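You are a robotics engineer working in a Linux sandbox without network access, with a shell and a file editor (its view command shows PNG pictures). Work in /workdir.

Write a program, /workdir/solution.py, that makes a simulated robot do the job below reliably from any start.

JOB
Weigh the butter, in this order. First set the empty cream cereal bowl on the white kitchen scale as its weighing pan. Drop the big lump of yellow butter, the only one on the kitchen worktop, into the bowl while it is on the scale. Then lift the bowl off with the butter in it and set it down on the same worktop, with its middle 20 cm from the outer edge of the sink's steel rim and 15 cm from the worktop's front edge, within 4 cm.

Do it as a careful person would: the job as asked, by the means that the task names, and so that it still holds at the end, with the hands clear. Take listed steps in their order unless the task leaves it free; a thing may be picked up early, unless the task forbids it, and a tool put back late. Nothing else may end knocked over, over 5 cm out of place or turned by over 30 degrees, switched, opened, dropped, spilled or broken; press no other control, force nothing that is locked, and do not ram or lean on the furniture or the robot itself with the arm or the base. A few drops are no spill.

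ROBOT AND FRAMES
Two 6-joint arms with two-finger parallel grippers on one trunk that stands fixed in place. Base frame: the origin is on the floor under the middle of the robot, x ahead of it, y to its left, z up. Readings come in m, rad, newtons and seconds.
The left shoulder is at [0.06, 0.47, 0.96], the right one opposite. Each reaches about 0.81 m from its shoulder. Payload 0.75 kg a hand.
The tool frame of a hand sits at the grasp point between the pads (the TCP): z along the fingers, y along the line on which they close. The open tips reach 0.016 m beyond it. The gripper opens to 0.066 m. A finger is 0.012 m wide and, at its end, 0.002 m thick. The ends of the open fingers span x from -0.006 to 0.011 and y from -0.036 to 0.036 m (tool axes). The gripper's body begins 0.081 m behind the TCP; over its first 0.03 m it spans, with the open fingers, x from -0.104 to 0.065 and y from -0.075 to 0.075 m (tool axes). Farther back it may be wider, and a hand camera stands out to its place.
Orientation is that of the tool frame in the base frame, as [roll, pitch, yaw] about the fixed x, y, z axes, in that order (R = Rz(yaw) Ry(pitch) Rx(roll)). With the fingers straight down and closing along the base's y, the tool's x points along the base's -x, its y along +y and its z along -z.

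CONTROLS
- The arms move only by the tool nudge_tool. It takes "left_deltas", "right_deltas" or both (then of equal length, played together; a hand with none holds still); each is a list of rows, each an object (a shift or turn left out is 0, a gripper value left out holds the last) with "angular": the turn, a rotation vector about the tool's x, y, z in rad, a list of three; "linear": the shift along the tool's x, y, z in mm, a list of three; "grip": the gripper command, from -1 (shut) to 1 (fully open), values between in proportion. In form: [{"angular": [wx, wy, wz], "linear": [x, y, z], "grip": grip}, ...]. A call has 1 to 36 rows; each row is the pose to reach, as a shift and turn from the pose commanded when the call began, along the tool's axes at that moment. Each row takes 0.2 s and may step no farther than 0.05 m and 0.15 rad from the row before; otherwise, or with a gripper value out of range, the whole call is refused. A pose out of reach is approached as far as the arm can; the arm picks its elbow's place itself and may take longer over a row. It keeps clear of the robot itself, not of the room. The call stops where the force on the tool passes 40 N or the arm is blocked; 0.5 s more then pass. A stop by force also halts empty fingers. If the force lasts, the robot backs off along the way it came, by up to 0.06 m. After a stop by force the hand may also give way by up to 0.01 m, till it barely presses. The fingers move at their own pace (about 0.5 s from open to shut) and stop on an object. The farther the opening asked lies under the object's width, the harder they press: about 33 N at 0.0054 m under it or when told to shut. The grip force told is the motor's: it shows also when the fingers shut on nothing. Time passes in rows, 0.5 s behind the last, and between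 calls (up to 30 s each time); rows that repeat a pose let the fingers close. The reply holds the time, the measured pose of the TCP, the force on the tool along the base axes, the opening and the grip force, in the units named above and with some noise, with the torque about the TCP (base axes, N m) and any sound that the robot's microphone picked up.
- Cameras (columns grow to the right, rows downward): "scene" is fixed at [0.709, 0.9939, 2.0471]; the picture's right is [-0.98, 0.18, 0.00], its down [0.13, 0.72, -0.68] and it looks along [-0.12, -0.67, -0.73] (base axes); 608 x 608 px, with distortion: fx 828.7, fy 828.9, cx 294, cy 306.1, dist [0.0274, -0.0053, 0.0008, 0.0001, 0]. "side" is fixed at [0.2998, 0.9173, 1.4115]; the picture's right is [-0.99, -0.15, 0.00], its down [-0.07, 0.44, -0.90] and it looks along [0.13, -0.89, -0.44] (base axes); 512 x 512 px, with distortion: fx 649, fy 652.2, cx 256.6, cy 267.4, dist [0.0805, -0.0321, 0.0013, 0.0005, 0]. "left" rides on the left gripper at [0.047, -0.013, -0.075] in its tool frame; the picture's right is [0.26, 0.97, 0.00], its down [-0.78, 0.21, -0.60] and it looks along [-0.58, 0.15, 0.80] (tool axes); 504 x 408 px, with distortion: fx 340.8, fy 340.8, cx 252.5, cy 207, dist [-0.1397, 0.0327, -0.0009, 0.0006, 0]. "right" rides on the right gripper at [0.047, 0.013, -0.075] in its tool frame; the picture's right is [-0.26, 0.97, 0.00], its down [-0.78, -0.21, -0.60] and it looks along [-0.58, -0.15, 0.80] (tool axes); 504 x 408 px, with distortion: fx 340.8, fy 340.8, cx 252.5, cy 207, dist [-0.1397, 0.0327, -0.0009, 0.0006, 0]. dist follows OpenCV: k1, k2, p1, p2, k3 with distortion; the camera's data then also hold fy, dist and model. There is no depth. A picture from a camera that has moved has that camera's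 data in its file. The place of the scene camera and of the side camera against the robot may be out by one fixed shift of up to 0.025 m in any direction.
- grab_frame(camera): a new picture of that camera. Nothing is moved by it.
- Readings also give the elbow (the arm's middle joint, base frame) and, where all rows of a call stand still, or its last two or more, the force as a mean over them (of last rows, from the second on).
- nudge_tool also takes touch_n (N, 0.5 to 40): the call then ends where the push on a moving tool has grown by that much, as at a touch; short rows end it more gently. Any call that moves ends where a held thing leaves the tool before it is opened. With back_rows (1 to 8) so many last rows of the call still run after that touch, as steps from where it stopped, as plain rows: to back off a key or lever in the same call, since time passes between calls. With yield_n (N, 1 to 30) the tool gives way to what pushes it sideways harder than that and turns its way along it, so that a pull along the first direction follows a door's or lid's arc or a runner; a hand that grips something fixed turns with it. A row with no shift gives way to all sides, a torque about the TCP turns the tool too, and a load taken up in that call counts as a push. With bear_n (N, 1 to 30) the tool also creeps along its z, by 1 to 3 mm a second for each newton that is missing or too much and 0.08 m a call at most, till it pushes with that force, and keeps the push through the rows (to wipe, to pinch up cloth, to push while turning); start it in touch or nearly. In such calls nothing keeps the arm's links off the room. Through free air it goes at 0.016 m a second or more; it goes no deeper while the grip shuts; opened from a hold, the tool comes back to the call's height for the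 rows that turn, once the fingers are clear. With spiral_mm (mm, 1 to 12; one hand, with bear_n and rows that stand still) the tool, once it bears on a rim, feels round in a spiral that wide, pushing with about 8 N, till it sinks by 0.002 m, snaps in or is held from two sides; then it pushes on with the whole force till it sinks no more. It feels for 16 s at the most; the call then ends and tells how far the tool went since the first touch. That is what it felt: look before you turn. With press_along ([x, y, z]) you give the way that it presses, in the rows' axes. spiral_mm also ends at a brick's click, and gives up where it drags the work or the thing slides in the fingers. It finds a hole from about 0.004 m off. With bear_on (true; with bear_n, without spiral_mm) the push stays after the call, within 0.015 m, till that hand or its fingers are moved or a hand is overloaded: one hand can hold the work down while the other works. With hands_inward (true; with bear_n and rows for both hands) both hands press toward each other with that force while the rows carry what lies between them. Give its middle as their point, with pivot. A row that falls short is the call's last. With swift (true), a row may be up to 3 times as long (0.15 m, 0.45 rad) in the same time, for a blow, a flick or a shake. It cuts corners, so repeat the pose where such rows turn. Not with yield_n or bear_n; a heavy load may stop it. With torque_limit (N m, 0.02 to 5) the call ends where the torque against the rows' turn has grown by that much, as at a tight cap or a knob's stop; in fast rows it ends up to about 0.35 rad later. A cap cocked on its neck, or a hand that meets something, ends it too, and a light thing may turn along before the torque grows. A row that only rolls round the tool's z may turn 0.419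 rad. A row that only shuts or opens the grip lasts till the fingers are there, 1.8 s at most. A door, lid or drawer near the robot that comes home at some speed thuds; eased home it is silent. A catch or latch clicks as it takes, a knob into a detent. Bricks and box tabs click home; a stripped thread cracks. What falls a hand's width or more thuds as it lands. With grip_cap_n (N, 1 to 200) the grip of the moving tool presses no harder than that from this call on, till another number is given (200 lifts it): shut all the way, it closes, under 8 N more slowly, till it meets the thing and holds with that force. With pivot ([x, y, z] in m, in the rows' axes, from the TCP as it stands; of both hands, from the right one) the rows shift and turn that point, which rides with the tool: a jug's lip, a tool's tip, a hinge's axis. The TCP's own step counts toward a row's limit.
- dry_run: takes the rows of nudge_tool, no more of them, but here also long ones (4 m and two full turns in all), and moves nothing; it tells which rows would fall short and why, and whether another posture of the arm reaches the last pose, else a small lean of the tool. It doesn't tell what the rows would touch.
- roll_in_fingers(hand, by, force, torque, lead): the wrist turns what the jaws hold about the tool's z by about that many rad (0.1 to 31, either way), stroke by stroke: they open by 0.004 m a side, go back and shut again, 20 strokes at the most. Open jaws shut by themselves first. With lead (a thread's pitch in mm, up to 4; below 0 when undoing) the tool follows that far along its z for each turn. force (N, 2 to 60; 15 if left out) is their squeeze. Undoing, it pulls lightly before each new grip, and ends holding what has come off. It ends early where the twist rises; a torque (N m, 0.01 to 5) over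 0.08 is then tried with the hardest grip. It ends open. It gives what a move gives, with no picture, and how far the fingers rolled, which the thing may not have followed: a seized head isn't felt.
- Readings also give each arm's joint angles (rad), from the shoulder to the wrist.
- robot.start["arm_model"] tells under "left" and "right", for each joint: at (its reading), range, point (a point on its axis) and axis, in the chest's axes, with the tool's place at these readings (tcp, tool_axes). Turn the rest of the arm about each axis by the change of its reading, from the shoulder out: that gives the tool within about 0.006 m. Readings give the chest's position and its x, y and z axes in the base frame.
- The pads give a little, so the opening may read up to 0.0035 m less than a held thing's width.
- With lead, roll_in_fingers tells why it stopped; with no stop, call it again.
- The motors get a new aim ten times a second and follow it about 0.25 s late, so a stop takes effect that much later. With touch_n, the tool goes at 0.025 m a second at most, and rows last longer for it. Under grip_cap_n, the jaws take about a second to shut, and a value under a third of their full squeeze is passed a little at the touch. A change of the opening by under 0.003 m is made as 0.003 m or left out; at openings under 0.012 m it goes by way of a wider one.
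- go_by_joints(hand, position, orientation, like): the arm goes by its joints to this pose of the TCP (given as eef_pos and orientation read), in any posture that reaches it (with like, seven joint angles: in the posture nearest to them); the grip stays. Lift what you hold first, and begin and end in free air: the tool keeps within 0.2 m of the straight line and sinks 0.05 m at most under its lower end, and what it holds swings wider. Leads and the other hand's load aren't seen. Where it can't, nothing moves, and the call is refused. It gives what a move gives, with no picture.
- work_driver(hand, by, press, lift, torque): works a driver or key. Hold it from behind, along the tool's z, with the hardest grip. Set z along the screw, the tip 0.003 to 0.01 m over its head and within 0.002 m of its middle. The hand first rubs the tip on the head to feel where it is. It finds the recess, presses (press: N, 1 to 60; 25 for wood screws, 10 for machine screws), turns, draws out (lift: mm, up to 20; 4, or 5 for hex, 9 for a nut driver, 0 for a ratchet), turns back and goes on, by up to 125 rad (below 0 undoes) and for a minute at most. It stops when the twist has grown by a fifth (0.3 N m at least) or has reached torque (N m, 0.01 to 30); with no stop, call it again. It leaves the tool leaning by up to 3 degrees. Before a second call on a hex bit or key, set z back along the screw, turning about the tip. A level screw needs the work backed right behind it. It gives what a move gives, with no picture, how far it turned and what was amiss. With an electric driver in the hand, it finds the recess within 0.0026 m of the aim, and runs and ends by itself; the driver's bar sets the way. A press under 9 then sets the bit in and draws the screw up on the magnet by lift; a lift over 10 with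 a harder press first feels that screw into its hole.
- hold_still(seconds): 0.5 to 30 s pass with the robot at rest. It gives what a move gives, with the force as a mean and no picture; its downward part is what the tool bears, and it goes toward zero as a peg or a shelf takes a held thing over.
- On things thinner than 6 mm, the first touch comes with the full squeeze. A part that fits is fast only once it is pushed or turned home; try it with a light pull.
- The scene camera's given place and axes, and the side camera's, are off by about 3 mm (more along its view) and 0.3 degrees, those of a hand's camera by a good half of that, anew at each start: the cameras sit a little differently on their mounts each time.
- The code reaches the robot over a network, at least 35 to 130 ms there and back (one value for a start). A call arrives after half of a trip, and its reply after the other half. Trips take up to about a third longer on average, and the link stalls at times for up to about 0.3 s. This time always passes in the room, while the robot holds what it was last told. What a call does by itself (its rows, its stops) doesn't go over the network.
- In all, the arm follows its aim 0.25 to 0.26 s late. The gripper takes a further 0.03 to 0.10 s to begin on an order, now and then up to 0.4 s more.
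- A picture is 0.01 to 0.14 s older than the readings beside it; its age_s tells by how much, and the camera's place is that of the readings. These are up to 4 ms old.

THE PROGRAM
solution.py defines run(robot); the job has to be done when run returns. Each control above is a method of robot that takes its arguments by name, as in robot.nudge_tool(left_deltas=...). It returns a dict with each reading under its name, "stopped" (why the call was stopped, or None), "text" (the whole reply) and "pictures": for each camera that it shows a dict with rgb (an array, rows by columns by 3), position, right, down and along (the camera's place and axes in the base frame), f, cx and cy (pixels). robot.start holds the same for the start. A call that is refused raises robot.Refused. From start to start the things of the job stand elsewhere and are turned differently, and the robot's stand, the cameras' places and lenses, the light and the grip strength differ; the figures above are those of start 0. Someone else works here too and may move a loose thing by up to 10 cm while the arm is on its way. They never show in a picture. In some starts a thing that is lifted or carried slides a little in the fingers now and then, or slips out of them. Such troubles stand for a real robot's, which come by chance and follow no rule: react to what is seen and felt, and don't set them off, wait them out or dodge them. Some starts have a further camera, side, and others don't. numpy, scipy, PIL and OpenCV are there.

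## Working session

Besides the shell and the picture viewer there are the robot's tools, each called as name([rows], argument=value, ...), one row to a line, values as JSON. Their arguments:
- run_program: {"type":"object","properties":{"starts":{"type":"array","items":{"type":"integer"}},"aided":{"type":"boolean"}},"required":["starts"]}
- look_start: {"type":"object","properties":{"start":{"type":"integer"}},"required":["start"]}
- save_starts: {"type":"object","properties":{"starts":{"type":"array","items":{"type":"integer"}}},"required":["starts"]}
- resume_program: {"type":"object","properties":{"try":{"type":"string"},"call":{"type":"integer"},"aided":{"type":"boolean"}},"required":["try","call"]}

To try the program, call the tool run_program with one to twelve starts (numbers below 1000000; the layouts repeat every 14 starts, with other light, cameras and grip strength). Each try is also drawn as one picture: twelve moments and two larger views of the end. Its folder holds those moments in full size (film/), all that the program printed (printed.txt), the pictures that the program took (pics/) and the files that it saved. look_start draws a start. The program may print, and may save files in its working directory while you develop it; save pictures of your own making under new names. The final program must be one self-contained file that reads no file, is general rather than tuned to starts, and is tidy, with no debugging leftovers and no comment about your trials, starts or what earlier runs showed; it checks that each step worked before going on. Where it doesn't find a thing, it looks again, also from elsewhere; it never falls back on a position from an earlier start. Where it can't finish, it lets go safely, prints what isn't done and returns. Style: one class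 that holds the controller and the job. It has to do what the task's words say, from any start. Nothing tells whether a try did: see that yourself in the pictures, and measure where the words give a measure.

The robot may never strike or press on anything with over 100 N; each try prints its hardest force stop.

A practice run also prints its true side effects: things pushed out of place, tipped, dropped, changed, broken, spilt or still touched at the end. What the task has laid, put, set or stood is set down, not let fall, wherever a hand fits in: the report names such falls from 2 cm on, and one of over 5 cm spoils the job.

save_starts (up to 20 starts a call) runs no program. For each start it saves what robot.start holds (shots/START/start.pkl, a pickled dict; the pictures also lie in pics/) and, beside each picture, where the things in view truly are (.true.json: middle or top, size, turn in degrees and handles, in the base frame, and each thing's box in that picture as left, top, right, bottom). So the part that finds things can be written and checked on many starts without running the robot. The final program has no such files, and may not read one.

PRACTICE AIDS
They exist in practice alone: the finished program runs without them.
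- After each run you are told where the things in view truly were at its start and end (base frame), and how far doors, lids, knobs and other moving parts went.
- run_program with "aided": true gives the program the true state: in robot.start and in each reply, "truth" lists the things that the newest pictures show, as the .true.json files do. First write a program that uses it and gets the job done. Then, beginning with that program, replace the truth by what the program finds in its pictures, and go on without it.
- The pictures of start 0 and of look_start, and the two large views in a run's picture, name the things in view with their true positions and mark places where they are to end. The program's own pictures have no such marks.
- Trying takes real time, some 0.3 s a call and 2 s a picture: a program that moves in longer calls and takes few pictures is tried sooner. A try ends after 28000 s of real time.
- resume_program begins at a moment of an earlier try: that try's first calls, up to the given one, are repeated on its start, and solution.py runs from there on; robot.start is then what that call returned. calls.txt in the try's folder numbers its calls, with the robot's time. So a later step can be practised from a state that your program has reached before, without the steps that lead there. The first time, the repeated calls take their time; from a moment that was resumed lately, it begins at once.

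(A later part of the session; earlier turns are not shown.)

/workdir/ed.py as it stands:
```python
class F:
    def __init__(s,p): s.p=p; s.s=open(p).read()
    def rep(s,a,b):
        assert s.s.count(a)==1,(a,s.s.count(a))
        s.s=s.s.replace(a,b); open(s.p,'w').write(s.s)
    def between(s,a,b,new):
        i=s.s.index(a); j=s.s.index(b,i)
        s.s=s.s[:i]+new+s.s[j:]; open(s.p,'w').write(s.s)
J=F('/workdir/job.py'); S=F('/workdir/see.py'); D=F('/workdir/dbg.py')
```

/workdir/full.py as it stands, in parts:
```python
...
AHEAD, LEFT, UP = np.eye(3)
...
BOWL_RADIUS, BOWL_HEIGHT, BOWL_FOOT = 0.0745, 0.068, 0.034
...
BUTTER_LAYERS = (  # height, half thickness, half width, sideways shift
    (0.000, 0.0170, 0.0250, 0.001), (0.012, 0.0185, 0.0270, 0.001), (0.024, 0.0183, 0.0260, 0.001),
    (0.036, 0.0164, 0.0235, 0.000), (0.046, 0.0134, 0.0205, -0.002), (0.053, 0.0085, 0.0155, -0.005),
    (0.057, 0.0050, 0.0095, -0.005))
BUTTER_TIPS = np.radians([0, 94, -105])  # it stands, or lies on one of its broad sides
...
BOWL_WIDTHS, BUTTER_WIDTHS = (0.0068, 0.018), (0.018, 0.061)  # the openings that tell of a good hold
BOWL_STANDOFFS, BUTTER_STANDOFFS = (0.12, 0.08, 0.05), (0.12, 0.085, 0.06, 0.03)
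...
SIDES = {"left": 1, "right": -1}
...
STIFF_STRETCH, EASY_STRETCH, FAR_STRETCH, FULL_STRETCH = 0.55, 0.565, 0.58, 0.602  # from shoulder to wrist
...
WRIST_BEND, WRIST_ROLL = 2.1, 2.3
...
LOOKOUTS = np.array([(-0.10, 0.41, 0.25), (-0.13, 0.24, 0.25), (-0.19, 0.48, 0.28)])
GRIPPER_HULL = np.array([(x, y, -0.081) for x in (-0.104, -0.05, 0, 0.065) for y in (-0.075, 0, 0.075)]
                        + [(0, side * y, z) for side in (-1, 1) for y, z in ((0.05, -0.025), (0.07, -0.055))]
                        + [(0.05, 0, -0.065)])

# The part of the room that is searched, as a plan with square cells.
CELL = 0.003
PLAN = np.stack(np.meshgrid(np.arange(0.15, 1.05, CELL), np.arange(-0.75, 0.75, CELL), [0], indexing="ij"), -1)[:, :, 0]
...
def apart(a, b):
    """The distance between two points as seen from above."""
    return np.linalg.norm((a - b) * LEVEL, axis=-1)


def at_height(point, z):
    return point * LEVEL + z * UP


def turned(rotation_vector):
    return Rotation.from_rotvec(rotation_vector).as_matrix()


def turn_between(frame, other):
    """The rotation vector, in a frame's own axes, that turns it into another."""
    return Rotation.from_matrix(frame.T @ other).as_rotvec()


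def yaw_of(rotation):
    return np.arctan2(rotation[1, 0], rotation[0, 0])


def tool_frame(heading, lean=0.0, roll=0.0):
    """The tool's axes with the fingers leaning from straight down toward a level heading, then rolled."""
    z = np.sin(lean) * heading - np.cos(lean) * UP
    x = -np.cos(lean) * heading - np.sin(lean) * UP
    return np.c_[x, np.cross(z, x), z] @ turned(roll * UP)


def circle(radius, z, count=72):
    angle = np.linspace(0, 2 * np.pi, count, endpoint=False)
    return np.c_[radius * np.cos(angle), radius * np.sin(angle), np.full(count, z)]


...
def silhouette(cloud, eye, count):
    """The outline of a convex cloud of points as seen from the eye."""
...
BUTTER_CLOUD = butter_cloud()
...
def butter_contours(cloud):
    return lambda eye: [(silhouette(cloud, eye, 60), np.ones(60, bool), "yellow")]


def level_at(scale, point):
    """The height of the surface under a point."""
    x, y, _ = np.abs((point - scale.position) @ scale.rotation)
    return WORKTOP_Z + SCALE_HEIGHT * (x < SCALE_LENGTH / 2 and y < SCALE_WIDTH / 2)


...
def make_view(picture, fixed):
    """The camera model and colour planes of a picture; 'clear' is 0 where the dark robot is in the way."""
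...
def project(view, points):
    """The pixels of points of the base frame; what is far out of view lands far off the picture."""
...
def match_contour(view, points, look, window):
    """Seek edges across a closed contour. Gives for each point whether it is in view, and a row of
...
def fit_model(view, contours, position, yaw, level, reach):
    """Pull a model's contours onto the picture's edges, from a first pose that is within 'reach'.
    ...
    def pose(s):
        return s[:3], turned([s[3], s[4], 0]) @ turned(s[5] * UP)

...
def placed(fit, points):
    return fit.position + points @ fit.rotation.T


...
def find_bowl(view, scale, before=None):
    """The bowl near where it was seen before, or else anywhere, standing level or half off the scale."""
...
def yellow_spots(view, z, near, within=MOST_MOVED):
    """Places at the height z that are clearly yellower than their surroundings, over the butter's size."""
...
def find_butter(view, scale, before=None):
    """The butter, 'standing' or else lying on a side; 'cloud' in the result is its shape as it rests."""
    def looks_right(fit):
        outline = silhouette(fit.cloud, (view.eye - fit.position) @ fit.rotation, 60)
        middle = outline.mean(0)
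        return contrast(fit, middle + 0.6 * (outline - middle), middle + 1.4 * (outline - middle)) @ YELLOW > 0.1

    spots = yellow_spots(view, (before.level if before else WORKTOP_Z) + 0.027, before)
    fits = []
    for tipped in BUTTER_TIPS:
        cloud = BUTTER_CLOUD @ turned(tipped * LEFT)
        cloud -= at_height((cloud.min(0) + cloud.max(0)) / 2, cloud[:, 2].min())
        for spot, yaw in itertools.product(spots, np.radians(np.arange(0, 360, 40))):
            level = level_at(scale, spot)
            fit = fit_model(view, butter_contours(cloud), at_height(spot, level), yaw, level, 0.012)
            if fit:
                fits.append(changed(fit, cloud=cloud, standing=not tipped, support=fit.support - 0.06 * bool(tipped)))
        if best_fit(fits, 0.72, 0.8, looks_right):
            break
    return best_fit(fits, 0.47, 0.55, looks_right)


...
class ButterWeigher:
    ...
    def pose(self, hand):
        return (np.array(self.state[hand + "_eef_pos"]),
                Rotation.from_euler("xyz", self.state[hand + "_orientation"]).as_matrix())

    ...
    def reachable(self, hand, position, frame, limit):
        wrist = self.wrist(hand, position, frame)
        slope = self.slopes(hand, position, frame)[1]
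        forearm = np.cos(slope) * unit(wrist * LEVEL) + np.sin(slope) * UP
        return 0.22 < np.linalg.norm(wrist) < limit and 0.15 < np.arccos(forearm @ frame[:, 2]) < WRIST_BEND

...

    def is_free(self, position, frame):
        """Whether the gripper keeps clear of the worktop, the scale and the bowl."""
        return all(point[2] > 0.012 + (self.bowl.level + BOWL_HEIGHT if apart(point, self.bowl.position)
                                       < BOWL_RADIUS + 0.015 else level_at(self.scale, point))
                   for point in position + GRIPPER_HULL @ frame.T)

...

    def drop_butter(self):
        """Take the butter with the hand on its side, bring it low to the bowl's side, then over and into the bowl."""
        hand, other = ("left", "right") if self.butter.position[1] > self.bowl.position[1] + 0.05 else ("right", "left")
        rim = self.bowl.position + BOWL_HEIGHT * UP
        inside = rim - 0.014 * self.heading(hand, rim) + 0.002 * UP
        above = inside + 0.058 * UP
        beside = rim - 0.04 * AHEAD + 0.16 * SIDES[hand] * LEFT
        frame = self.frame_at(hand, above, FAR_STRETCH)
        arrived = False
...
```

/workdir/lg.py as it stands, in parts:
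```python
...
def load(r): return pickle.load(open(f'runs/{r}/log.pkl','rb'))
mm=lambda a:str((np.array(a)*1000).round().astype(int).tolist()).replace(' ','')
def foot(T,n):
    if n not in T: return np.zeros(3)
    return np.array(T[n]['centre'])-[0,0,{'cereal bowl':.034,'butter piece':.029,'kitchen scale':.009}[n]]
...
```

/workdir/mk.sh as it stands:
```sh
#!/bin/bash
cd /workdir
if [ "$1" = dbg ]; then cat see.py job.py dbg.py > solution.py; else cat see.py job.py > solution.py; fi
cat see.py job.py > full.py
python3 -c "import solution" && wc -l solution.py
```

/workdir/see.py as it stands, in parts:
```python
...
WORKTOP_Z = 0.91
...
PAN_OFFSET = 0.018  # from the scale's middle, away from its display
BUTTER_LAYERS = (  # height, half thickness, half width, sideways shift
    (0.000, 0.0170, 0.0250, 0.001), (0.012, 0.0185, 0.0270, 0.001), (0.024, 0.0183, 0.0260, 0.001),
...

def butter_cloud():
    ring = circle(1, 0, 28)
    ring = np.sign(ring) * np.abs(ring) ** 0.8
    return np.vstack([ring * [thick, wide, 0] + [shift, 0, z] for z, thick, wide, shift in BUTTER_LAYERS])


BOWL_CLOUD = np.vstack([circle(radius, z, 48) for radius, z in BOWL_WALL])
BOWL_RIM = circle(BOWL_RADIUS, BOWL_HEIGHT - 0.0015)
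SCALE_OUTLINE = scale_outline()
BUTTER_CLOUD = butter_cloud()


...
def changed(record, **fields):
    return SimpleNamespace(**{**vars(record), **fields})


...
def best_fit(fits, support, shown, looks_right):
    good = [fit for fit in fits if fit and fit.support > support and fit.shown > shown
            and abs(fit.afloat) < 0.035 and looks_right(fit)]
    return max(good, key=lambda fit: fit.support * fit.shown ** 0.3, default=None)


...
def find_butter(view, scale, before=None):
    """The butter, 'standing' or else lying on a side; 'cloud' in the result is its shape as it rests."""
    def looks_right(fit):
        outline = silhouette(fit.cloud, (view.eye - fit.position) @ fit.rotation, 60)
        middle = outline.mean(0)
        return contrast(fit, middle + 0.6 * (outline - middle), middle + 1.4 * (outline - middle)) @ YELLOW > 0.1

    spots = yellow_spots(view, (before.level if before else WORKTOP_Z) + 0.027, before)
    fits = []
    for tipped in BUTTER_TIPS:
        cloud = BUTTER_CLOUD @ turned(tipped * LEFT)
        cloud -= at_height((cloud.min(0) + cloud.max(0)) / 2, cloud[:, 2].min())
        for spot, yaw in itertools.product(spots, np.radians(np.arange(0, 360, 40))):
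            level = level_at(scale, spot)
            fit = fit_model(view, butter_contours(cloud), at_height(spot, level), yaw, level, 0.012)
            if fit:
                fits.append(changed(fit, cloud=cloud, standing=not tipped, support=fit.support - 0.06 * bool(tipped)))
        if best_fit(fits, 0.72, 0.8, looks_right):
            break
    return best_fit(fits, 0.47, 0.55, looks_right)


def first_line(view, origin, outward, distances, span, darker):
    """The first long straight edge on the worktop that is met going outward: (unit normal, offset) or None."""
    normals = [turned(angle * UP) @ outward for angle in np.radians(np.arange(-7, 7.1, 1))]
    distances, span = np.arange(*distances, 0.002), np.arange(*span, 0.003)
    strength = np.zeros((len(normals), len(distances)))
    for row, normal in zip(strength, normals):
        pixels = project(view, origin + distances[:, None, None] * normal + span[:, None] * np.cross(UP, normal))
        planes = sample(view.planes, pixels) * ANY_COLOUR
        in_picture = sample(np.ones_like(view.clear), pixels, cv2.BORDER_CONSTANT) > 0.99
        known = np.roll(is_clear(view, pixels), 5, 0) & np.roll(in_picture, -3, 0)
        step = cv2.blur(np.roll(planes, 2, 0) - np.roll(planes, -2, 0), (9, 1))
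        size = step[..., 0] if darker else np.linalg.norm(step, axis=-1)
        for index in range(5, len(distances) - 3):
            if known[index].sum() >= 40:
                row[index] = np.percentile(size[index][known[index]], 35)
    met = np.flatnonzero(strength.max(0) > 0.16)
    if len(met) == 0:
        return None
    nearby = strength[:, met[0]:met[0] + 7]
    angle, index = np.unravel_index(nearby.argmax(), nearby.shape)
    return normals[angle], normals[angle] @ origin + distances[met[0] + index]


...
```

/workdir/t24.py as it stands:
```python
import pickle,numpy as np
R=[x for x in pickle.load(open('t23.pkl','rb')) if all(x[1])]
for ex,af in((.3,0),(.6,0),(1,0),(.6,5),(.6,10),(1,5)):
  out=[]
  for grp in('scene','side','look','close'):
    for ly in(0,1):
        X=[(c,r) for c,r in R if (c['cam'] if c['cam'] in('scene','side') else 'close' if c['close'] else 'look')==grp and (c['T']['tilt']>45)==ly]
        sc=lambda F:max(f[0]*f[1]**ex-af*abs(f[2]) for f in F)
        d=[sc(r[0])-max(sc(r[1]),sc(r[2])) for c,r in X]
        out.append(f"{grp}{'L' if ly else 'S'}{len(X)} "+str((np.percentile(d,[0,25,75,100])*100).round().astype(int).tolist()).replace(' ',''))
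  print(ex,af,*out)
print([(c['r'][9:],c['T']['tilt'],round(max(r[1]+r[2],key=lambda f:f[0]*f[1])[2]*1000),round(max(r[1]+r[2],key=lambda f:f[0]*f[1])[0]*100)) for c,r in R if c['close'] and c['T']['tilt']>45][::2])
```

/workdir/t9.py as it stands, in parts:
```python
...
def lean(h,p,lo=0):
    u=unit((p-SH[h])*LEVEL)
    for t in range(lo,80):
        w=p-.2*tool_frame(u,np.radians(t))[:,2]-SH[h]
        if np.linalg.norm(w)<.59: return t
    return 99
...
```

View /workdir/v/pv.png

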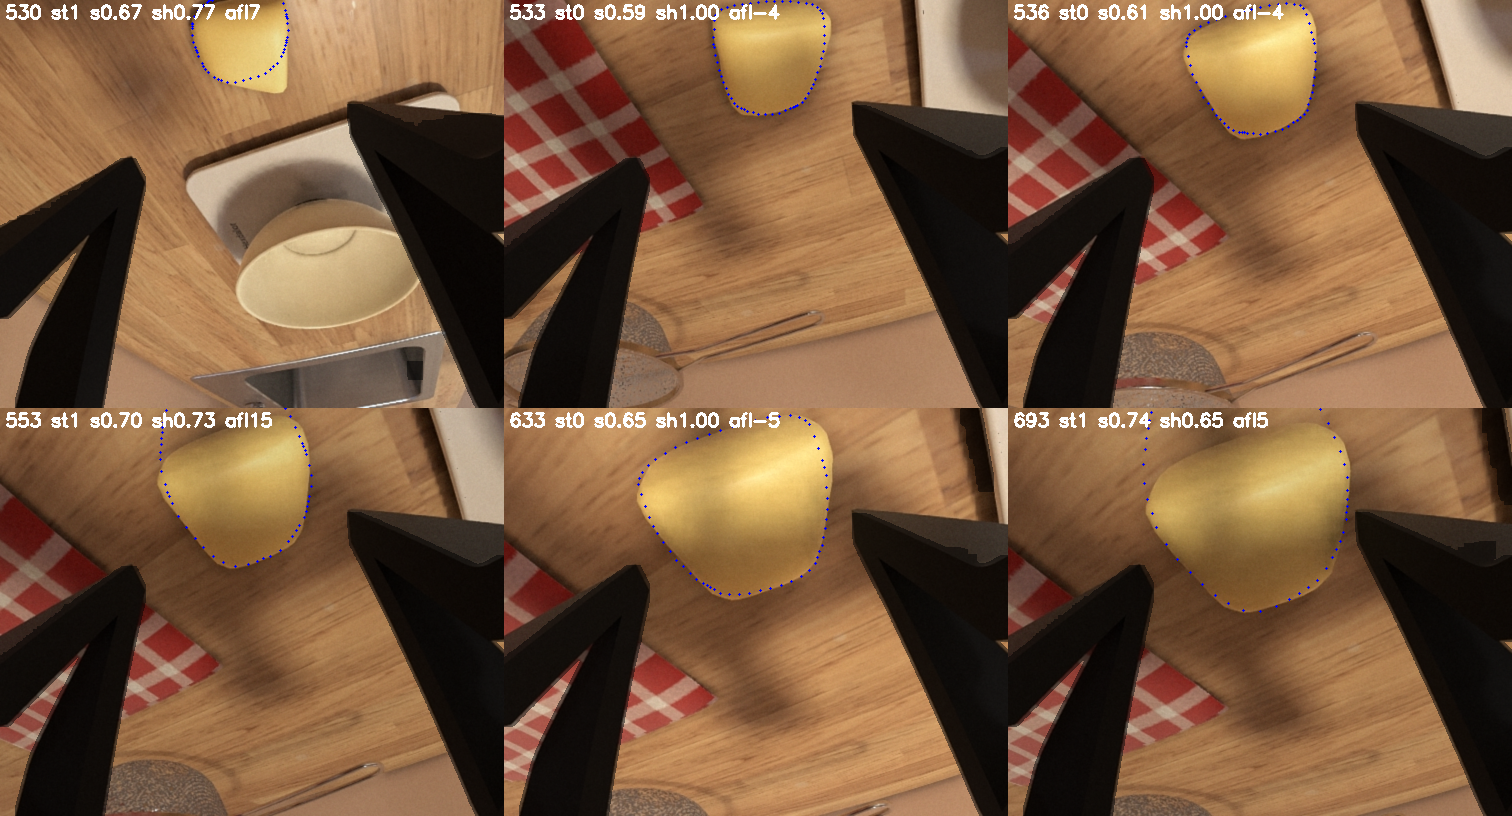

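```bash
cd /workdir && cat > t25.py <<'E'
import lg, numpy as np, full, glob, os, sys, pickle
from full import *
from multiprocessing import Pool
def cases(r):
    log=lg.load(r)['log']; out=[]; sv=None; seen={}
    for i,e in enumerate(log):
        if e['kind']=='survey': sv=e
        if e['kind']=='grab_frame' and sv and e['tags'][-3:]==['drop_butter','approach','sight']:
            T=e['truth']; b=T['butter piece']; cam=e['kw']['camera']
            key=(b['tilt']>45,tuple(np.round(b['centre'],2)))
            seen[key]=seen.get(key,0)+1
            if key[0] and seen[key]>14: continue
            if not key[0] and seen[key] not in (2,4): continue
            out.append(dict(r=r,i=i,T=b,pic=e['pic'][cam]))
    return out
def cloud_of(base,tip):
    c=(base-.024*UP)@turned(tip*LEFT); return c-c[:,2].min()*UP
def one(c):
    v=make_view(c['pic'],False); t=c['T']['tilt']; k=0 if t<45 else 1 if t<100 else 2
    spots=yellow_spots(v,.937,SimpleNamespace(position=np.array(c['T']['centre'])),.06)
    if not spots: return None
    cl=cloud_of(BUTTER_CLOUD,BUTTER_TIPS[k])
    fits=[f for f in (fit_model(v,butter_contours(cl),at_height(spots[0],.91),y,.91,.012) for y in np.radians(np.arange(0,360,30))) if f]
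    f=max(fits,key=lambda f:f.support*f.shown**.6-5*abs(f.afloat))
    return dict(c,k=k,pos=f.position,yaw=yaw_of(f.rotation),s=f.support,sh=f.shown,af=f.afloat)
if __name__=='__main__':
    R=[os.path.basename(d) for d in sorted(glob.glob('runs/012_*')+glob.glob('runs/015_*')+glob.glob('runs/014_*')+glob.glob('runs/013_*'))]
    C=sum([cases(r) for r in R],[])
    C=[c for c in Pool(2).map(one,C) if c]
    pickle.dump(C,open('t25.pkl','wb'))
    for k in range(3):
        X=[c for c in C if c['k']==k]; print(k,len(X),np.percentile([c['s'] for c in X],[0,25,50,75,100]).round(2),np.percentile([c['af']*1000 for c in X],[0,25,50,75,100]).round(0))
    print([(c['r'][9:],c['T']['turn'] if 'turn' in c['T'] else None,round(np.degrees(c['yaw']))) for c in C if c['k']==0][:40])
    print(C[0]['T'])
E
time python3 t25.py
```

```text
0 54 [1. 1. 1. 1. 1.] [-5. -1.  1.  3.  8.]
1 31 [1. 1. 1. 1. 1.] [-8. -6. -4. -2.  0.]
2 4 [1. 1. 1. 1. 1.] [-2. -2. -1. -1. -0.]
[('56', None, -146), ('56', None, -146), ('57', None, 12), ('57', None, 12), ('58', None, 174), ('58', None, 155), ('59', None, -82), ('59', None, -85), ('60', None, 142), ('60', None, 144), ('61', None, -108), ('61', None, -105), ('62', None, 52), ('62', None, 50), ('63', None, 174), ('63', None, 178), ('64', None, 100), ('64', None, 103), ('65', None, -4), ('65', None, -7), ('66', None, -74), ('66', None, -77), ('67', None, 163), ('67', None, 166), ('71', None, 11), ('71', None, 11), ('75', None, -108), ('75', None, -107), ('75', None, -109), ('75', None, -107), ('80', None, -74), ('80', None, -77), ('68', None, -67), ('68', None, -65), ('68', None, -100), ('68', None, -97), ('68', None, -95), ('68', None, -94), ('68', None, -96), ('68', None, -92)]
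{'name': 'butter piece', 'centre': [0.365, -0.099, 0.939], 'size': [0.037, 0.055, 0.058], 'yaw': -145.0, 'tilt': 0, 'foot_top_z': [0.91, 0.968]}
real	0m16.207s
user	0m27.046s
sys	0m1.203s
```

```bash
cd /workdir && cat > t26.py <<'E'
import numpy as np, pickle, full
from full import *
from t25 import cloud_of
from scipy.optimize import least_squares
from scipy.sparse import lil_matrix
np.set_printoptions(precision=4,suppress=True,linewidth=200)
C=pickle.load(open('t25.pkl','rb'))
C=[c for i,c in enumerate(C) if c['k'] or i%3!=0]
V=[make_view(c['pic'],False) for c in C]
L0=np.array([(z,t,w,s,0) for z,t,w,s in BUTTER_LAYERS]); 
def base(p):
    L=np.c_[L0[:,0],p[:28].reshape(7,4)]; L[-1,0]=.058
    ring=circle(1,0,28); ring=np.sign(ring)*np.abs(ring)**p[28]
    return np.vstack([ring*[t,w,0]+[sx,sy,z] for z,t,w,sx,sy in L])
p0=np.r_[L0[:,1:].ravel(),.8]; p=p0.copy()
def refit(p):
    b=base(p); F=[]
    for c,v in zip(C,V):
        cl=cloud_of(b,BUTTER_TIPS[c['k']])
        fs=[fit_model(v,butter_contours(cl),at_height(c['pos'],.91),c['yaw']+d,.91,.008) for d in (0,np.pi)[:1+(c['k']==0)]]
        F.append(max([f for f in fs if f],key=lambda f:f.support*f.shown**.6))
    return F
for it in range(4):
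    F=refit(p)
    for k in range(3):
        X=[f for c,f in zip(C,F) if c['k']==k]; print(it,k,len(X),np.percentile([f.support for f in X],[0,25,50,75,100]).round(2),np.percentile([f.afloat*1000 for f in X],[0,25,50,75,100]).round(0))
    if it==3: break
    M=[];S0=[]
    for c,v,f in zip(C,V,F):
        cl=cloud_of(base(p),BUTTER_TIPS[c['k']])
        pts=placed(f,silhouette(cl,(v.eye-f.position)@f.rotation,60))
        ok,m=match_contour(v,pts,'yellow',.003); m=m[ok&(m[:,6]>.35)]
        M.append(m); S0.append(np.r_[f.position,f.lean[:2],yaw_of(turned(-f.lean)@f.rotation)])
    def res(x):
        b=base(x[:29]); cls=[cloud_of(b,t) for t in BUTTER_TIPS]; out=[]
        for i,(c,v,m) in enumerate(zip(C,V,M)):
            s=x[29+6*i:35+6*i]; R=turned([s[3],s[4],0])@turned(s[5]*UP)
            px=project(v,s[:3]+cls[c['k']]@R.T)
            out.append(np.r_[((px@m[:,:2].T).max(0)-(m[:,:2]*m[:,2:4]).sum(1))/m[:,4]*.8,s[3:5]/.07,(v.eye[2]-.91-R[:,2]@(v.eye-s[:3]))/.006])
        e=np.ptp(b,axis=0)
        out.append(np.r_[(x[:28]-p0[:28])/.002,(x[28]-.8)/.1,(e[:2]-[.037,.055])/.00005,(b.max(0)+b.min(0))[:2]/.0001])
        return np.concatenate(out)
    x0=np.r_[p,np.concatenate(S0)]; n=len(res(x0)); sp=lil_matrix((n,len(x0)),dtype=int); sp[:,:29]=1; r=0
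    for i,m in enumerate(M): sp[r:r+len(m)+3,29+6*i:35+6*i]=1; r+=len(m)+3
    sol=least_squares(res,x0,jac_sparsity=sp,loss='soft_l1',x_scale=np.r_[[.001]*28,.05,np.tile([.002]*3+[.03]*3,len(C))],max_nfev=25)
    p=sol.x[:29]; print(sol.cost); print(np.c_[L0[:,0],p[:28].reshape(7,4)],p[28])
E
time python3 t26.py
```

```text
0 0 36 [0.66 0.72 0.75 0.78 0.81] [-5. -1.  1.  2.  8.]
0 1 31 [0.54 0.61 0.65 0.67 0.81] [-9. -5. -4. -2.  2.]
0 2 4 [0.75 0.77 0.78 0.79 0.81] [-2. -2. -2. -1. -1.]
332.08567064545565
[[ 0.      0.0178  0.0255  0.0007 -0.0013]
 [ 0.012   0.0182  0.0275 -0.0002 -0.    ]
 [ 0.024   0.0178  0.0256 -0.0007 -0.0002]
 [ 0.036   0.0161  0.0218 -0.0017 -0.0014]
 [ 0.046   0.0123  0.0209 -0.0045  0.0011]
 [ 0.053   0.0087  0.0143 -0.0051  0.0036]
 [ 0.057   0.0035  0.0071 -0.0092  0.0042]] 0.733212164603363
1 0 36 [0.68 0.75 0.78 0.81 0.87] [-6. -1. -0.  2.  5.]
1 1 31 [0.66 0.74 0.77 0.82 0.92] [-7. -5. -4. -2.  0.]
1 2 4 [0.77 0.78 0.79 0.81 0.82] [-2. -2. -1. -0. -0.]
283.880359728693
[[ 0.      0.0179  0.0259  0.0006 -0.0005]
 [ 0.012   0.0182  0.0275 -0.     -0.    ]
 [ 0.024   0.0178  0.0254 -0.0007  0.0003]
 [ 0.036   0.0162  0.0213 -0.0018 -0.001 ]
 [ 0.046   0.0127  0.0209 -0.0042  0.0024]
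 [ 0.053   0.0089  0.0142 -0.0052  0.0051]
 [ 0.057   0.0032  0.0043 -0.01    0.0066]] 0.7268775493745082
2 0 36 [0.64 0.75 0.79 0.81 0.88] [-8. -2. -1.  1.  8.]
2 1 31 [0.67 0.76 0.79 0.84 0.92] [-7. -6. -4. -2.  1.]
2 2 4 [0.77 0.78 0.79 0.8  0.81] [-2. -1. -1.  0.  0.]
279.77306787751377
[[ 0.      0.0178  0.026   0.0007  0.0001]
 [ 0.012   0.0181  0.0275  0.0003 -0.    ]
 [ 0.024   0.0179  0.0244 -0.0006  0.0015]
 [ 0.036   0.0162  0.0212 -0.0015 -0.0004]
 [ 0.046   0.0129  0.021  -0.0039  0.0029]
 [ 0.053   0.0093  0.0141 -0.0052  0.0058]
 [ 0.057   0.0019  0.0052 -0.0101  0.0073]] 0.7231892606664615
3 0 36 [0.68 0.75 0.78 0.81 0.89] [-7. -2. -1.  1.  9.]
3 1 31 [0.67 0.76 0.8  0.84 0.92] [-7. -6. -4. -2.  1.]
3 2 4 [0.77 0.77 0.79 0.8  0.81] [-2. -1. -1. -1. -0.]
real	0m25.908s
user	0m25.634s
sys	0m0.286s
```

```bash
cd /workdir && cp see.py see_v3.py && cp job.py job_v3.py && python3 - <<'E'
from ed import *
S.between("BUTTER_LAYERS = (","BUTTER_TIPS",'''BUTTER_LAYERS = (  # the middle of each layer, its half thickness and its half width
    ((0.0005, 0.0, 0.0), 0.0178, 0.026), ((0.0, 0.0, 0.012), 0.0182, 0.0275), ((-0.0005, 0.001, 0.024), 0.0179, 0.025),
    ((-0.0015, 0.001, 0.036), 0.0162, 0.0218), ((-0.004, 0.003, 0.046), 0.0128, 0.0205),
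    ((-0.005, 0.0055, 0.053), 0.009, 0.014), ((-0.01, 0.007, 0.058), 0.003, 0.005))
BUTTER_WAIST = 0.026  # the height at which it is taken
''')
S.between("def butter_cloud():","BOWL_CLOUD =",'''def butter_cloud(tip):
    """The lump's shape as it rests, tipped by an angle, with the origin under its waist."""
    ring = circle(1, 0, 28)
    ring = np.sign(ring) * np.abs(ring) ** 0.73
    cloud = np.vstack([middle + ring * [thick, wide, 0] for middle, thick, wide in BUTTER_LAYERS])
    cloud = (cloud - BUTTER_WAIST * UP) @ turned(tip * LEFT)
    return cloud - cloud[:, 2].min() * UP


''')
S.rep("BUTTER_CLOUD = butter_cloud()\n","")
S.rep('''    for tipped in BUTTER_TIPS:
        cloud = BUTTER_CLOUD @ turned(tipped * LEFT)
        cloud -= at_height((cloud.min(0) + cloud.max(0)) / 2, cloud[:, 2].min())
''','''    for tipped in BUTTER_TIPS:
        cloud = butter_cloud(tipped)
''')
E
./mk.sh dbg; sed -i 's/cloud = BUTTER_CLOUD @ turned(tipped \* LEFT); cloud -= .*/cloud = butter_cloud(tipped)/' t23.py && time python3 t23.py && python3 t24.py
```

```text
1043 solution.py
163
0.3 0 sceneS12 [-6,2,25,31] sceneL6 [-27,-21,-16,-12] sideS8 [12,15,29,41] sideL2 [-16,-14,-9,-7] lookS23 [1,11,29,45] lookL8 [-30,-28,-15,-14] closeS48 [13,28,33,40] closeL35 [-29,-23,-13,-5]
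0.6 0 sceneS12 [-6,2,25,31] sceneL6 [-27,-21,-16,-12] sideS8 [3,12,29,41] sideL2 [-16,-14,-10,-8] lookS23 [1,11,29,45] lookL8 [-32,-30,-15,-14] closeS48 [11,28,33,40] closeL35 [-29,-23,-13,-5]
1 0 sceneS12 [-6,2,25,31] sceneL6 [-27,-21,-16,-12] sideS8 [-5,11,29,41] sideL2 [-16,-14,-10,-8] lookS23 [1,11,29,45] lookL8 [-38,-30,-15,-14] closeS48 [9,27,33,40] closeL35 [-31,-23,-13,-4]
0.6 5 sceneS12 [-6,2,25,31] sceneL6 [-27,-21,-16,-12] sideS8 [3,12,29,41] sideL2 [-16,-14,-10,-8] lookS23 [2,14,30,46] lookL8 [-34,-31,-15,-14] closeS48 [16,31,36,45] closeL35 [-36,-24,-14,-6]
0.6 10 sceneS12 [-6,2,25,31] sceneL6 [-27,-21,-16,-12] sideS8 [3,12,29,41] sideL2 [-16,-14,-10,-8] lookS23 [0,14,31,46] lookL8 [-38,-31,-15,-14] closeS48 [21,31,38,49] closeL35 [-37,-26,-15,-8]
1 5 sceneS12 [-6,2,25,31] sceneL6 [-27,-21,-16,-12] sideS8 [-5,11,29,41] sideL2 [-16,-14,-10,-8] lookS23 [2,14,30,46] lookL8 [-38,-31,-15,-14] closeS48 [14,31,36,45] closeL35 [-36,-24,-14,-4]
[('58', 94, -4, 76), ('58', 94, -4, 77), ('77', 94, -5, 81), ('77', 94, -4, 74), ('77', 94, -3, 77), ('77', 94, -5, 83), ('77', 94, -5, 86), ('77', 94, -5, 85), ('77', 94, -1, 76), ('77', 94, -3, 81), ('77', 94, -5, 80), ('77', 94, -2, 70), ('77', 94, -3, 83), ('77', 94, -5, 84), ('77', 95, -1, 82), ('77', 95, 1, 91), ('79', 105, 0, 76), ('79', 105, -1, 77)]
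real	0m38.866s
user	1m15.026s
sys	0m0.521s
```

```bash
cd /workdir && python3 - <<'E'
import pickle,numpy as np
R=[x for x in pickle.load(open('t23.pkl','rb')) if all(x[1])]
print(sorted([round(max([f[0] for f in r[0] if f[1]>.8]+[0]),2) for c,r in R if c['T']['tilt']>45])[-10:])
print(sorted([round(max([f[0] for f in r[0] if f[1]>.8]+[0]),2) for c,r in R if c['T']['tilt']<45 and c['close']]))
from ed import *
S.rep('''    """The butter, 'standing' or else lying on a side; 'cloud' in the result is its shape as it rests."""''','''    """The butter, standing or else lying on a side; 'cloud' in the result is its shape as it rests."""''')
S.rep("cloud=cloud, standing=not tipped, support=fit.support - 0.06 * bool(tipped)","cloud=cloud, support=fit.support - 0.04 * bool(tipped)")
S.between("GRIPPER_HULL =","# The part of the room",'''GRIPPER_HULL = np.array([(x, y, -0.081) for x in (-0.104, -0.05, 0, 0.065) for y in (-0.075, 0, 0.075)]
                        + [(0, side * y, z) for side in (-1, 1) for y, z in ((0.05, -0.025), (0.07, -0.055))]
                        + [(x, y, 0.016) for x in (-0.01, 0.015) for y in (-0.041, 0.041)] + [(0.05, 0, -0.065)])
IN_VIEW = np.array([0.25, 0, -1])  # back from the fingers along this line, a thing stays in the hand camera's view

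''')
J.between("    def is_free(","    def drop_butter",'''    def crowding(self, position, frame):
        """How much nearer than it should the gripper comes to the worktop, the scale or the bowl."""
        return max(max(0, 0.009 - point[2] + (self.bowl.level + BOWL_HEIGHT if apart(point, self.bowl.position)
                                              < BOWL_RADIUS + 0.015 else level_at(self.scale, point)))
                   for point in position + GRIPPER_HULL @ frame.T)

    def butter_grasp(self, hand, butter, standoff):
        """A pose on the way to the best grasp that is within reach: upright, across the butter's narrow way
        and clear of things. Close to the butter, the hand keeps more to the way it is turned."""
        choices = []
        for twist in np.radians(np.arange(0, 360, 15)):
            across = butter.cloud @ turned(twist * UP) @ LEFT
            heading = turned((yaw_of(butter.rotation) + twist) * UP) @ AHEAD
            position = butter.position + BUTTER_WAIST * UP + (across.max() + across.min()) / 2 * np.cross(UP, heading)
            choices += [(100 * np.ptp(across) + abs(pitch) + 3 * abs(bank), position, heading, pitch, bank)
                        for pitch in np.arange(-6, 7) * 0.15 for bank in np.arange(-3, 4) * 0.12
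                        if np.ptp(across) < BUTTER_WIDTHS[1]]
        least, best = np.inf, None
        for cost, position, heading, pitch, bank in sorted(choices, key=lambda choice: choice[0]):
            if cost > least:
                break
            frame = tool_frame(heading, pitch) @ turned(bank * AHEAD)
            roll = np.linalg.norm(turn_between(tool_frame(self.heading(hand, position)), frame))
            if roll < WRIST_ROLL and all(self.reachable(hand, position + back * frame @ IN_VIEW, frame, FAR_STRETCH)
                                         for back in (0, BUTTER_STANDOFFS[0])):
                turn = np.linalg.norm(turn_between(self.pose(hand)[1], frame))
                cost += 150 * self.crowding(position, frame) + (0.2 if standoff > 0.08 else 1) * turn
                if cost < least:
                    least, best = cost, (position + standoff * frame @ IN_VIEW, frame)
        if best is None:
            raise RuntimeError("the butter is out of reach")
        return best

''')
E
./mk.sh dbg
cat > t27.py <<'E'
import lg,numpy as np,full,time,glob,os,sys
from full import *
import importlib.util
src=open('see_v3.py').read()+open('job_v3.py').read(); old={}; exec(src,old)
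def desc(g):
    p,F=g; return f"lean{np.degrees(np.arccos(-F[2,2])):3.0f} bank{np.degrees(np.arcsin(F[2,1])):4.0f} closeyaw{np.degrees(np.arctan2(F[1,1],F[0,1])):5.0f}"
def mk(cls,L,sv,i):
    class R: start=L['start']
    j=cls(R); j.scale=SimpleNamespace(**sv['scale']); j.bowl=SimpleNamespace(**sv['bowl'])
    for e in L['log'][:i]:
        if e['kind']=='nudge_tool': j.state.update(e['reply'])
    j.aim={h:j.pose(h) for h in SIDES}
    return j
if __name__=='__main__':
  for d in sorted(glob.glob('runs/012_*')+glob.glob('runs/011_*'))+['runs/015_start89']:
    L=lg.load(os.path.basename(d)); log=L['log']
    svs=[e for e in log if e['kind']=='survey' and e['butter']]; sv=svs[1] if '89' not in d else svs[-1]
    T=sv['truth']['butter piece']; tip=np.radians(0 if T['tilt']<45 else -105)
    b=SimpleNamespace(position=at_height(np.array(T['centre']),.91),rotation=turned(np.radians(T['yaw'])*UP) if not tip else sv['butter']['rotation'],cloud=butter_cloud(tip),standing=not tip)
    hand='left' if b.position[1]>sv['bowl']['position'][1]+.05 else 'right'
    t=time.time(); g=mk(ButterWeigher,L,sv,sv['n']).butter_grasp(hand,b,.12); t=time.time()-t
    try: o=desc(mk(old['ButterWeigher'],L,sv,sv['n']).butter_grasp(hand,b,.12))
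    except RuntimeError as e: o=e
    print(d[5:],hand,lg.mm(b.position),T['yaw'],'|',desc(g),'| old',o,f'{t:.2f}s')
E
python3 t27.py
```

```text
[np.float64(0.65), np.float64(0.65), np.float64(0.65), np.float64(0.66), np.float64(0.66), np.float64(0.67), np.float64(0.67), np.float64(0.67), np.float64(0.7), np.float64(0.71)]
[np.float64(0.64), np.float64(0.66), np.float64(0.71), np.float64(0.72), np.float64(0.72), np.float64(0.72), np.float64(0.73), np.float64(0.73), np.float64(0.74), np.float64(0.74), np.float64(0.75), np.float64(0.76), np.float64(0.76), np.float64(0.76), np.float64(0.76), np.float64(0.76), np.float64(0.76), np.float64(0.77), np.float64(0.77), np.float64(0.77), np.float64(0.77), np.float64(0.77), np.float64(0.78), np.float64(0.78), np.float64(0.78), np.float64(0.78), np.float64(0.78), np.float64(0.78), np.float64(0.78), np.float64(0.79), np.float64(0.79), np.float64(0.79), np.float64(0.8), np.float64(0.8), np.float64(0.81), np.float64(0.81), np.float64(0.81), np.float64(0.82), np.float64(0.82), np.float64(0.82), np.float64(0.83), np.float64(0.84), np.float64(0.84), np.float64(0.85), np.float64(0.85), np.float64(0.85), np.float64(0.87), np.float64(0.88)]
1054 solution.py
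011_start0 right [365,-99,910] -145.0 | lean  0 bank   0 closeyaw -145 | old lean  0 bank   0 closeyaw -145 0.02s
011_start10 right [528,-314,910] -71.0 | lean  0 bank   0 closeyaw  109 | old lean  0 bank   0 closeyaw  109 0.02s
011_start12 right [374,-208,910] -71.0 | lean  0 bank   0 closeyaw  109 | old lean  0 bank   0 closeyaw  109 0.02s
011_start13 right [334,-174,910] -11.0 | lean  0 bank   0 closeyaw  169 | old lean  0 bank   0 closeyaw  169 0.02s
011_start3 right [445,-71,910] -74.0 | lean  9 bank   0 closeyaw  106 | old lean 17 bank  -0 closeyaw  106 0.03s
011_start9 right [420,-182,910] -3.0 | lean  0 bank   0 closeyaw  177 | old lean  0 bank   0 closeyaw  177 0.02s
012_start56 right [365,-99,910] -145.0 | lean  0 bank   0 closeyaw -145 | old lean  0 bank   0 closeyaw -145 0.02s
012_start57 right [327,-227,910] 11.0 | lean  0 bank   0 closeyaw -169 | old lean  0 bank   0 closeyaw -169 0.02s
012_start58 right [558,-68,910] 174.0 | lean 43 bank   0 closeyaw  174 | old lean 43 bank   0 closeyaw  174 0.10s
012_start59 right [445,-71,910] -74.0 | lean  9 bank   0 closeyaw  106 | old lean 17 bank  -0 closeyaw  106 0.03s
012_start60 right [339,-127,910] 145.0 | lean  0 bank   0 closeyaw  145 | old lean  0 bank   0 closeyaw  145 0.02s
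012_start61 right [451,-180,910] -102.0 | lean  0 bank   0 closeyaw   78 | old lean  0 bank   0 closeyaw -102 0.02s
012_start62 right [376,-153,910] 55.0 | lean  0 bank   0 closeyaw -125 | old lean  0 bank   0 closeyaw -125 0.02s
012_start63 right [293,-222,910] 179.0 | lean  0 bank   0 closeyaw  179 | old lean  0 bank   0 closeyaw  179 0.02s
012_start64 right [361,-231,910] 105.0 | lean  0 bank   0 closeyaw  105 | old lean  0 bank   0 closeyaw  105 0.02s
012_start65 right [420,-182,910] -3.0 | lean  0 bank   0 closeyaw  177 | old lean  0 bank   0 closeyaw  177 0.02s
012_start66 right [527,-314,910] -71.0 | lean  0 bank   0 closeyaw  109 | old lean  0 bank   0 closeyaw  109 0.02s
012_start67 right [333,-39,910] 160.0 | lean  0 bank   0 closeyaw  160 | old lean  9 bank  -0 closeyaw  160 0.02s
015_start89 right [676,-183,910] 101.0 | lean 54 bank  13 closeyaw   83 | old lean 47 bank -15 closeyaw -114 0.10s
```

```bash
cd /workdir && python3 - <<'E'
from ed import *
S.between("    spots = yellow_spots(view, (before","def first_line",'''    spots = yellow_spots(view, (before.level if before else WORKTOP_Z) + BUTTER_WAIST, before)
    fits = []
    for tip, spot, yaw in itertools.product(BUTTER_TIPS, spots, np.radians(np.arange(0, 360, 40))):
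        cloud, level = butter_cloud(tip), level_at(scale, spot)
        fit = fit_model(view, butter_contours(cloud), at_height(spot, level), yaw, level, 0.012)
        if fit:
            fits.append(changed(fit, cloud=cloud, support=fit.support - 0.04 * bool(tip)))
    return best_fit(fits, 0.47, 0.55, looks_right)


''')
E
./mk.sh dbg; python3 lg.py 015_start77 838 852 | cut -c1-170; python3 lg.py 015_start68 470 530 find_bowl,survey| cut -c1-170; cat t21.py
```

```text
1050 solution.py
838 SURVEY {'scale': '[505,-68,910]', 'bowl': '[499,-6,928]', 'butter': None, 'goal': '[433,132,910]'} True | true ('[518,-70,928]', '[494,-4,928]', '[497,1,924]')
839 move_bowl.open_to l r1 p[403,352,1167] e[1,7,1] lean2 F6 q3 1.13 op46.1 | bowl[494,-4,928] t0 but[497,1,924] t94
840 approach.move l r10 p[421,76,1102] e[-2,8,18] lean27 F20 q3 1.08 op46.1
841 approach.move l r2 p[424,71,1091] e[-2,4,23] lean27 F8 q3 1.10 op46.1
843    find_bowl eye[430,136,1153] None
844 let_go.open_to l r1 p[425,71,1089] e[-2,4,22] lean27 F9 q3 1.11 op60.2 | bowl[494,-4,928] t0 but[497,1,924] t94
845 go_to_lookout.move l r10 p[402,347,1146] e[0,5,-3] lean3 F10 q3 1.20 op60.2
846 go_to_lookout.open_to l r1 p[402,347,1148] e[-1,5,0] lean3 F11 q3 1.20 op65.9 | bowl[494,-4,928] t0 but[497,1,924] t94
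851    find_bowl eye[543,1062,1763] d[5,-2,0] s0.56 sh0.91
473    find_bowl eye[427,191,1150] None
482    find_bowl eye[724,720,1718] d[8,-2,0] s0.62 sh1.00
483    find_bowl eye[394,435,1233] d[3,1,5] s0.72 sh1.00
484    find_bowl eye[393,-472,1256] d[7,-5,4] s0.83 sh1.00
492 SURVEY {'scale': '[508,-21,910]', 'bowl': '[508,54,928]', 'butter': None, 'goal': '[434,177,910]'} True | true ('[518,-20,928]', '[500,56,928]', '[501,55,936]')
496    find_bowl eye[427,192,1152] None
505    find_bowl eye[724,720,1718] d[8,-2,0] s0.63 sh1.00
506    find_bowl eye[393,430,1228] d[5,-4,2] s0.72 sh1.00
507    find_bowl eye[392,-472,1257] d[7,-5,4] s0.82 sh1.00
515 SURVEY {'scale': '[508,-21,910]', 'bowl': '[508,54,928]', 'butter': None, 'goal': '[434,177,910]'} True | true ('[518,-20,928]', '[500,56,928]', '[501,55,936]')
519    find_bowl eye[429,195,1152] d[9,19,-7] s0.56 sh0.70
522    find_bowl eye[436,188,1108] d[6,14,-8] s0.62 sh0.72
525    find_bowl eye[442,184,1077] d[4,10,-8] s0.65 sh0.68
import lg, numpy as np, full, sys, cv2
from full import *
ims=[]
for a in sys.argv[1:]:
    r,n=a.split(':'); n=int(n); log=lg.load(r)['log']; e=log[n]; cam=e['kw']['camera']
    sv=[x for x in log[:n+30 if 'survey' in e['tags'] else n] if x['kind']=='survey'][-1]; sc=SimpleNamespace(**sv['scale']); b=SimpleNamespace(**sv['bowl'])
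    v=make_view(e['pic'][cam],cam in('scene','side')); got={}
    def bf(fits,s,sh,l): got['f']=[f for f in fits if f]; got['l']=l
    full.best_fit=bf
    find_bowl(v,sc,b)
    im=e['pic'][cam]['rgb'][...,::-1].copy()
    for f in sorted(got['f'],key=lambda f:-f.support)[:2][::-1]:
        print(a,'s%.2f sh%.2f'%(f.support,f.shown),'afl',round(f.afloat*1000),'tip',np.degrees(f.tip).round(),'lean',np.degrees(f.lean).round(),got['l'](f),contrast(f, BOWL_RIM * [0.85, 0.85, 1], BOWL_RIM * [1.3, 1.3, 1]).round(2).tolist(),round(float(np.median(colours(f, BOWL_RIM) @ YELLOW)-v.usual_yellow),2))
    for loop,shows,look in bowl_contours((v.eye-f.position)@f.rotation):
        for p in project(v,placed(f,loop[shows])): cv2.circle(im,tuple(int(x) for x in p),1,(255,0,0),-1)
    ims.append(im)
cv2.imwrite('v/pv.png',np.hstack(ims))
```

```bash
cd /workdir && python3 t21.py 015_start77:842 015_start68:472 015_start68:518
```

```text
015_start77:842 s0.44 sh0.64 afl 15 tip [0. 0. 0.] lean [-4. -3.  0.] True [0.18000000715255737, 0.1599999964237213, 0.11999999731779099] 0.03
015_start77:842 s0.47 sh0.72 afl 4 tip [0. 0. 0.] lean [ 2. -3.  0.] True [0.15000000596046448, 0.15000000596046448, 0.10999999940395355] 0.04
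015_start68:472 s0.52 sh0.62 afl 0 tip [0. 0. 0.] lean [ 4. -1.  0.] True [0.2199999988079071, 0.1599999964237213, 0.09000000357627869] 0.03
015_start68:472 s0.54 sh0.63 afl 1 tip [0. 0. 0.] lean [ 4. -1.  0.] True [0.20000000298023224, 0.17000000178813934, 0.09000000357627869] 0.03
015_start68:518 s0.54 sh0.70 afl 1 tip [0. 0. 0.] lean [ 5. -2.  0.] True [0.23000000417232513, 0.17000000178813934, 0.10000000149011612] 0.03
015_start68:518 s0.56 sh0.70 afl 1 tip [0. 0. 0.] lean [ 4. -2.  0.] True [0.23000000417232513, 0.17000000178813934, 0.10000000149011612] 0.03
```

View /workdir/v/pv.png

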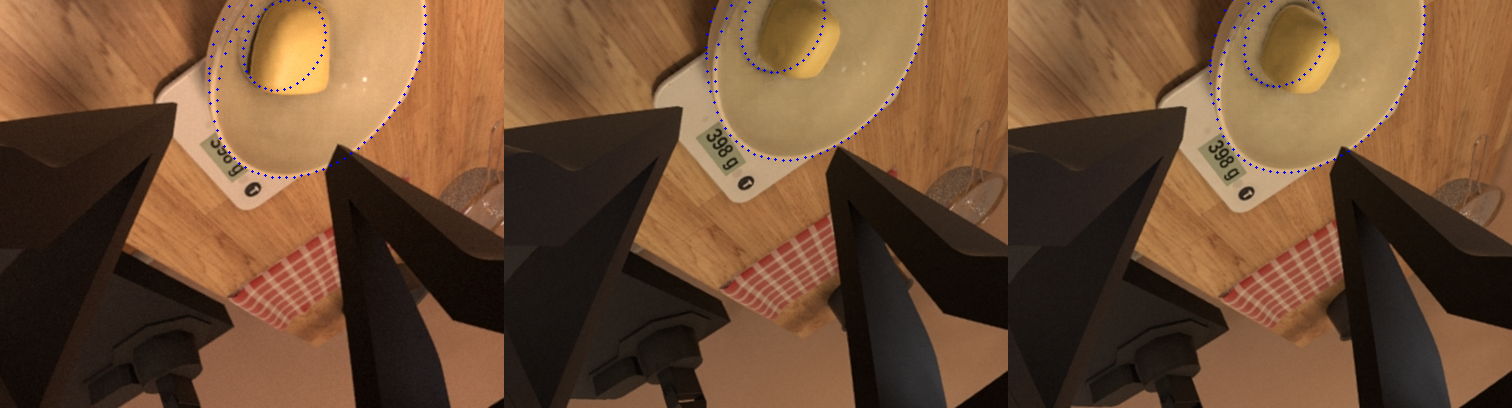

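```bash
cd /workdir && cat > t28.py <<'E'
import lg, numpy as np, full, glob, os, sys, pickle
from full import *
from multiprocessing import Pool
def go(r):
    log=lg.load(r)['log']; out=[]; sv=None
    for i,e in enumerate(log):
        if e['kind']=='survey': sv=e
        if e['kind']=='grab_frame' and sv and e['tags'][-3:]==['move_bowl','approach','sight']:
            T=e['truth']; v=make_view(e['pic']['left'],False); got={}
            def bf(fits,s,sh,l): got['f']=[f for f in fits if f and f.shown>sh and abs(f.afloat)<.035 and l(f)]
            full.best_fit=bf
            b=SimpleNamespace(**sv['bowl']); b.tip=getattr(b,'tip',np.zeros(3))
            find_bowl(v,SimpleNamespace(**sv['scale']),b)
            t=lg.foot(T,'cereal bowl')
            good=[f.support for f in got['f'] if apart(f.position,t)<.028]; bad=[f.support for f in got['f'] if apart(f.position,t)>=.035]
            out.append((r,i,sv['filled'],max(good+[0]),max(bad+[0])))
    return out
if __name__=='__main__':
    R=[os.path.basename(d) for d in sorted(glob.glob('runs/012_*')+glob.glob('runs/015_*')+glob.glob('runs/011_*'))]
    O=sum(Pool(2).map(go,R),[])
    np.set_printoptions(precision=2)
    for fl in (0,1):
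        X=[o for o in O if o[2]==fl]; print(fl,len(X),'good',np.percentile([o[3] for o in X],[0,2,5,10,25,50]),'bad',np.percentile([o[4] for o in X],[50,75,90,98,100]))
    print([(o[0],o[1],round(o[3],2),round(o[4],2)) for o in O if o[3]<.58 or o[4]>.4])
E
time python3 t28.py
```

```text
0 98 good [0.58 0.58 0.62 0.63 0.68 0.74] bad [0.23 0.33 0.35 0.39 0.45]
1 84 good [0.47 0.53 0.56 0.58 0.61 0.64] bad [0.22 0.39 0.43 0.48 0.49]
[('011_start0', 158, np.float64(0.69), np.float64(0.41)), ('011_start12', 156, np.float64(0.56), np.float64(0.26)), ('011_start13', 149, np.float64(0.63), np.float64(0.42)), ('012_start56', 41, np.float64(0.58), np.float64(0.35)), ('012_start56', 152, np.float64(0.64), np.float64(0.41)), ('012_start56', 155, np.float64(0.64), np.float64(0.44)), ('012_start58', 197, np.float64(0.58), 0), ('012_start58', 204, np.float64(0.62), np.float64(0.43)), ('012_start59', 157, np.float64(0.56), np.float64(0.34)), ('012_start60', 153, np.float64(0.64), np.float64(0.4)), ('012_start60', 156, np.float64(0.6), np.float64(0.43)), ('012_start61', 151, np.float64(0.69), np.float64(0.47)), ('012_start61', 154, np.float64(0.65), np.float64(0.42)), ('012_start61', 157, np.float64(0.64), np.float64(0.45)), ('012_start62', 100, np.float64(0.58), 0), ('012_start62', 203, np.float64(0.58), 0), ('012_start63', 159, np.float64(0.67), np.float64(0.41)), ('015_start68', 472, np.float64(0.54), np.float64(0.45)), ('015_start68', 495, np.float64(0.51), np.float64(0.38)), ('015_start68', 518, np.float64(0.56), np.float64(0.42)), ('015_start68', 524, np.float64(0.65), np.float64(0.49)), ('015_start69', 87, np.float64(0.66), np.float64(0.45)), ('015_start69', 344, np.float64(0.76), np.float64(0.49)), ('015_start72', 249, np.float64(0.65), np.float64(0.46)), ('015_start72', 289,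 np.float64(0.65), np.float64(0.41)), ('015_start77', 842, np.float64(0.47), 0), ('015_start79', 239, np.float64(0.58), np.float64(0.44)), ('015_start79', 243, np.float64(0.61), np.float64(0.4)), ('015_start79', 246, np.float64(0.61), np.float64(0.42)), ('015_start79', 281, np.float64(0.57), np.float64(0.38))]
real	0m38.314s
user	1m10.917s
sys	0m1.248s
```

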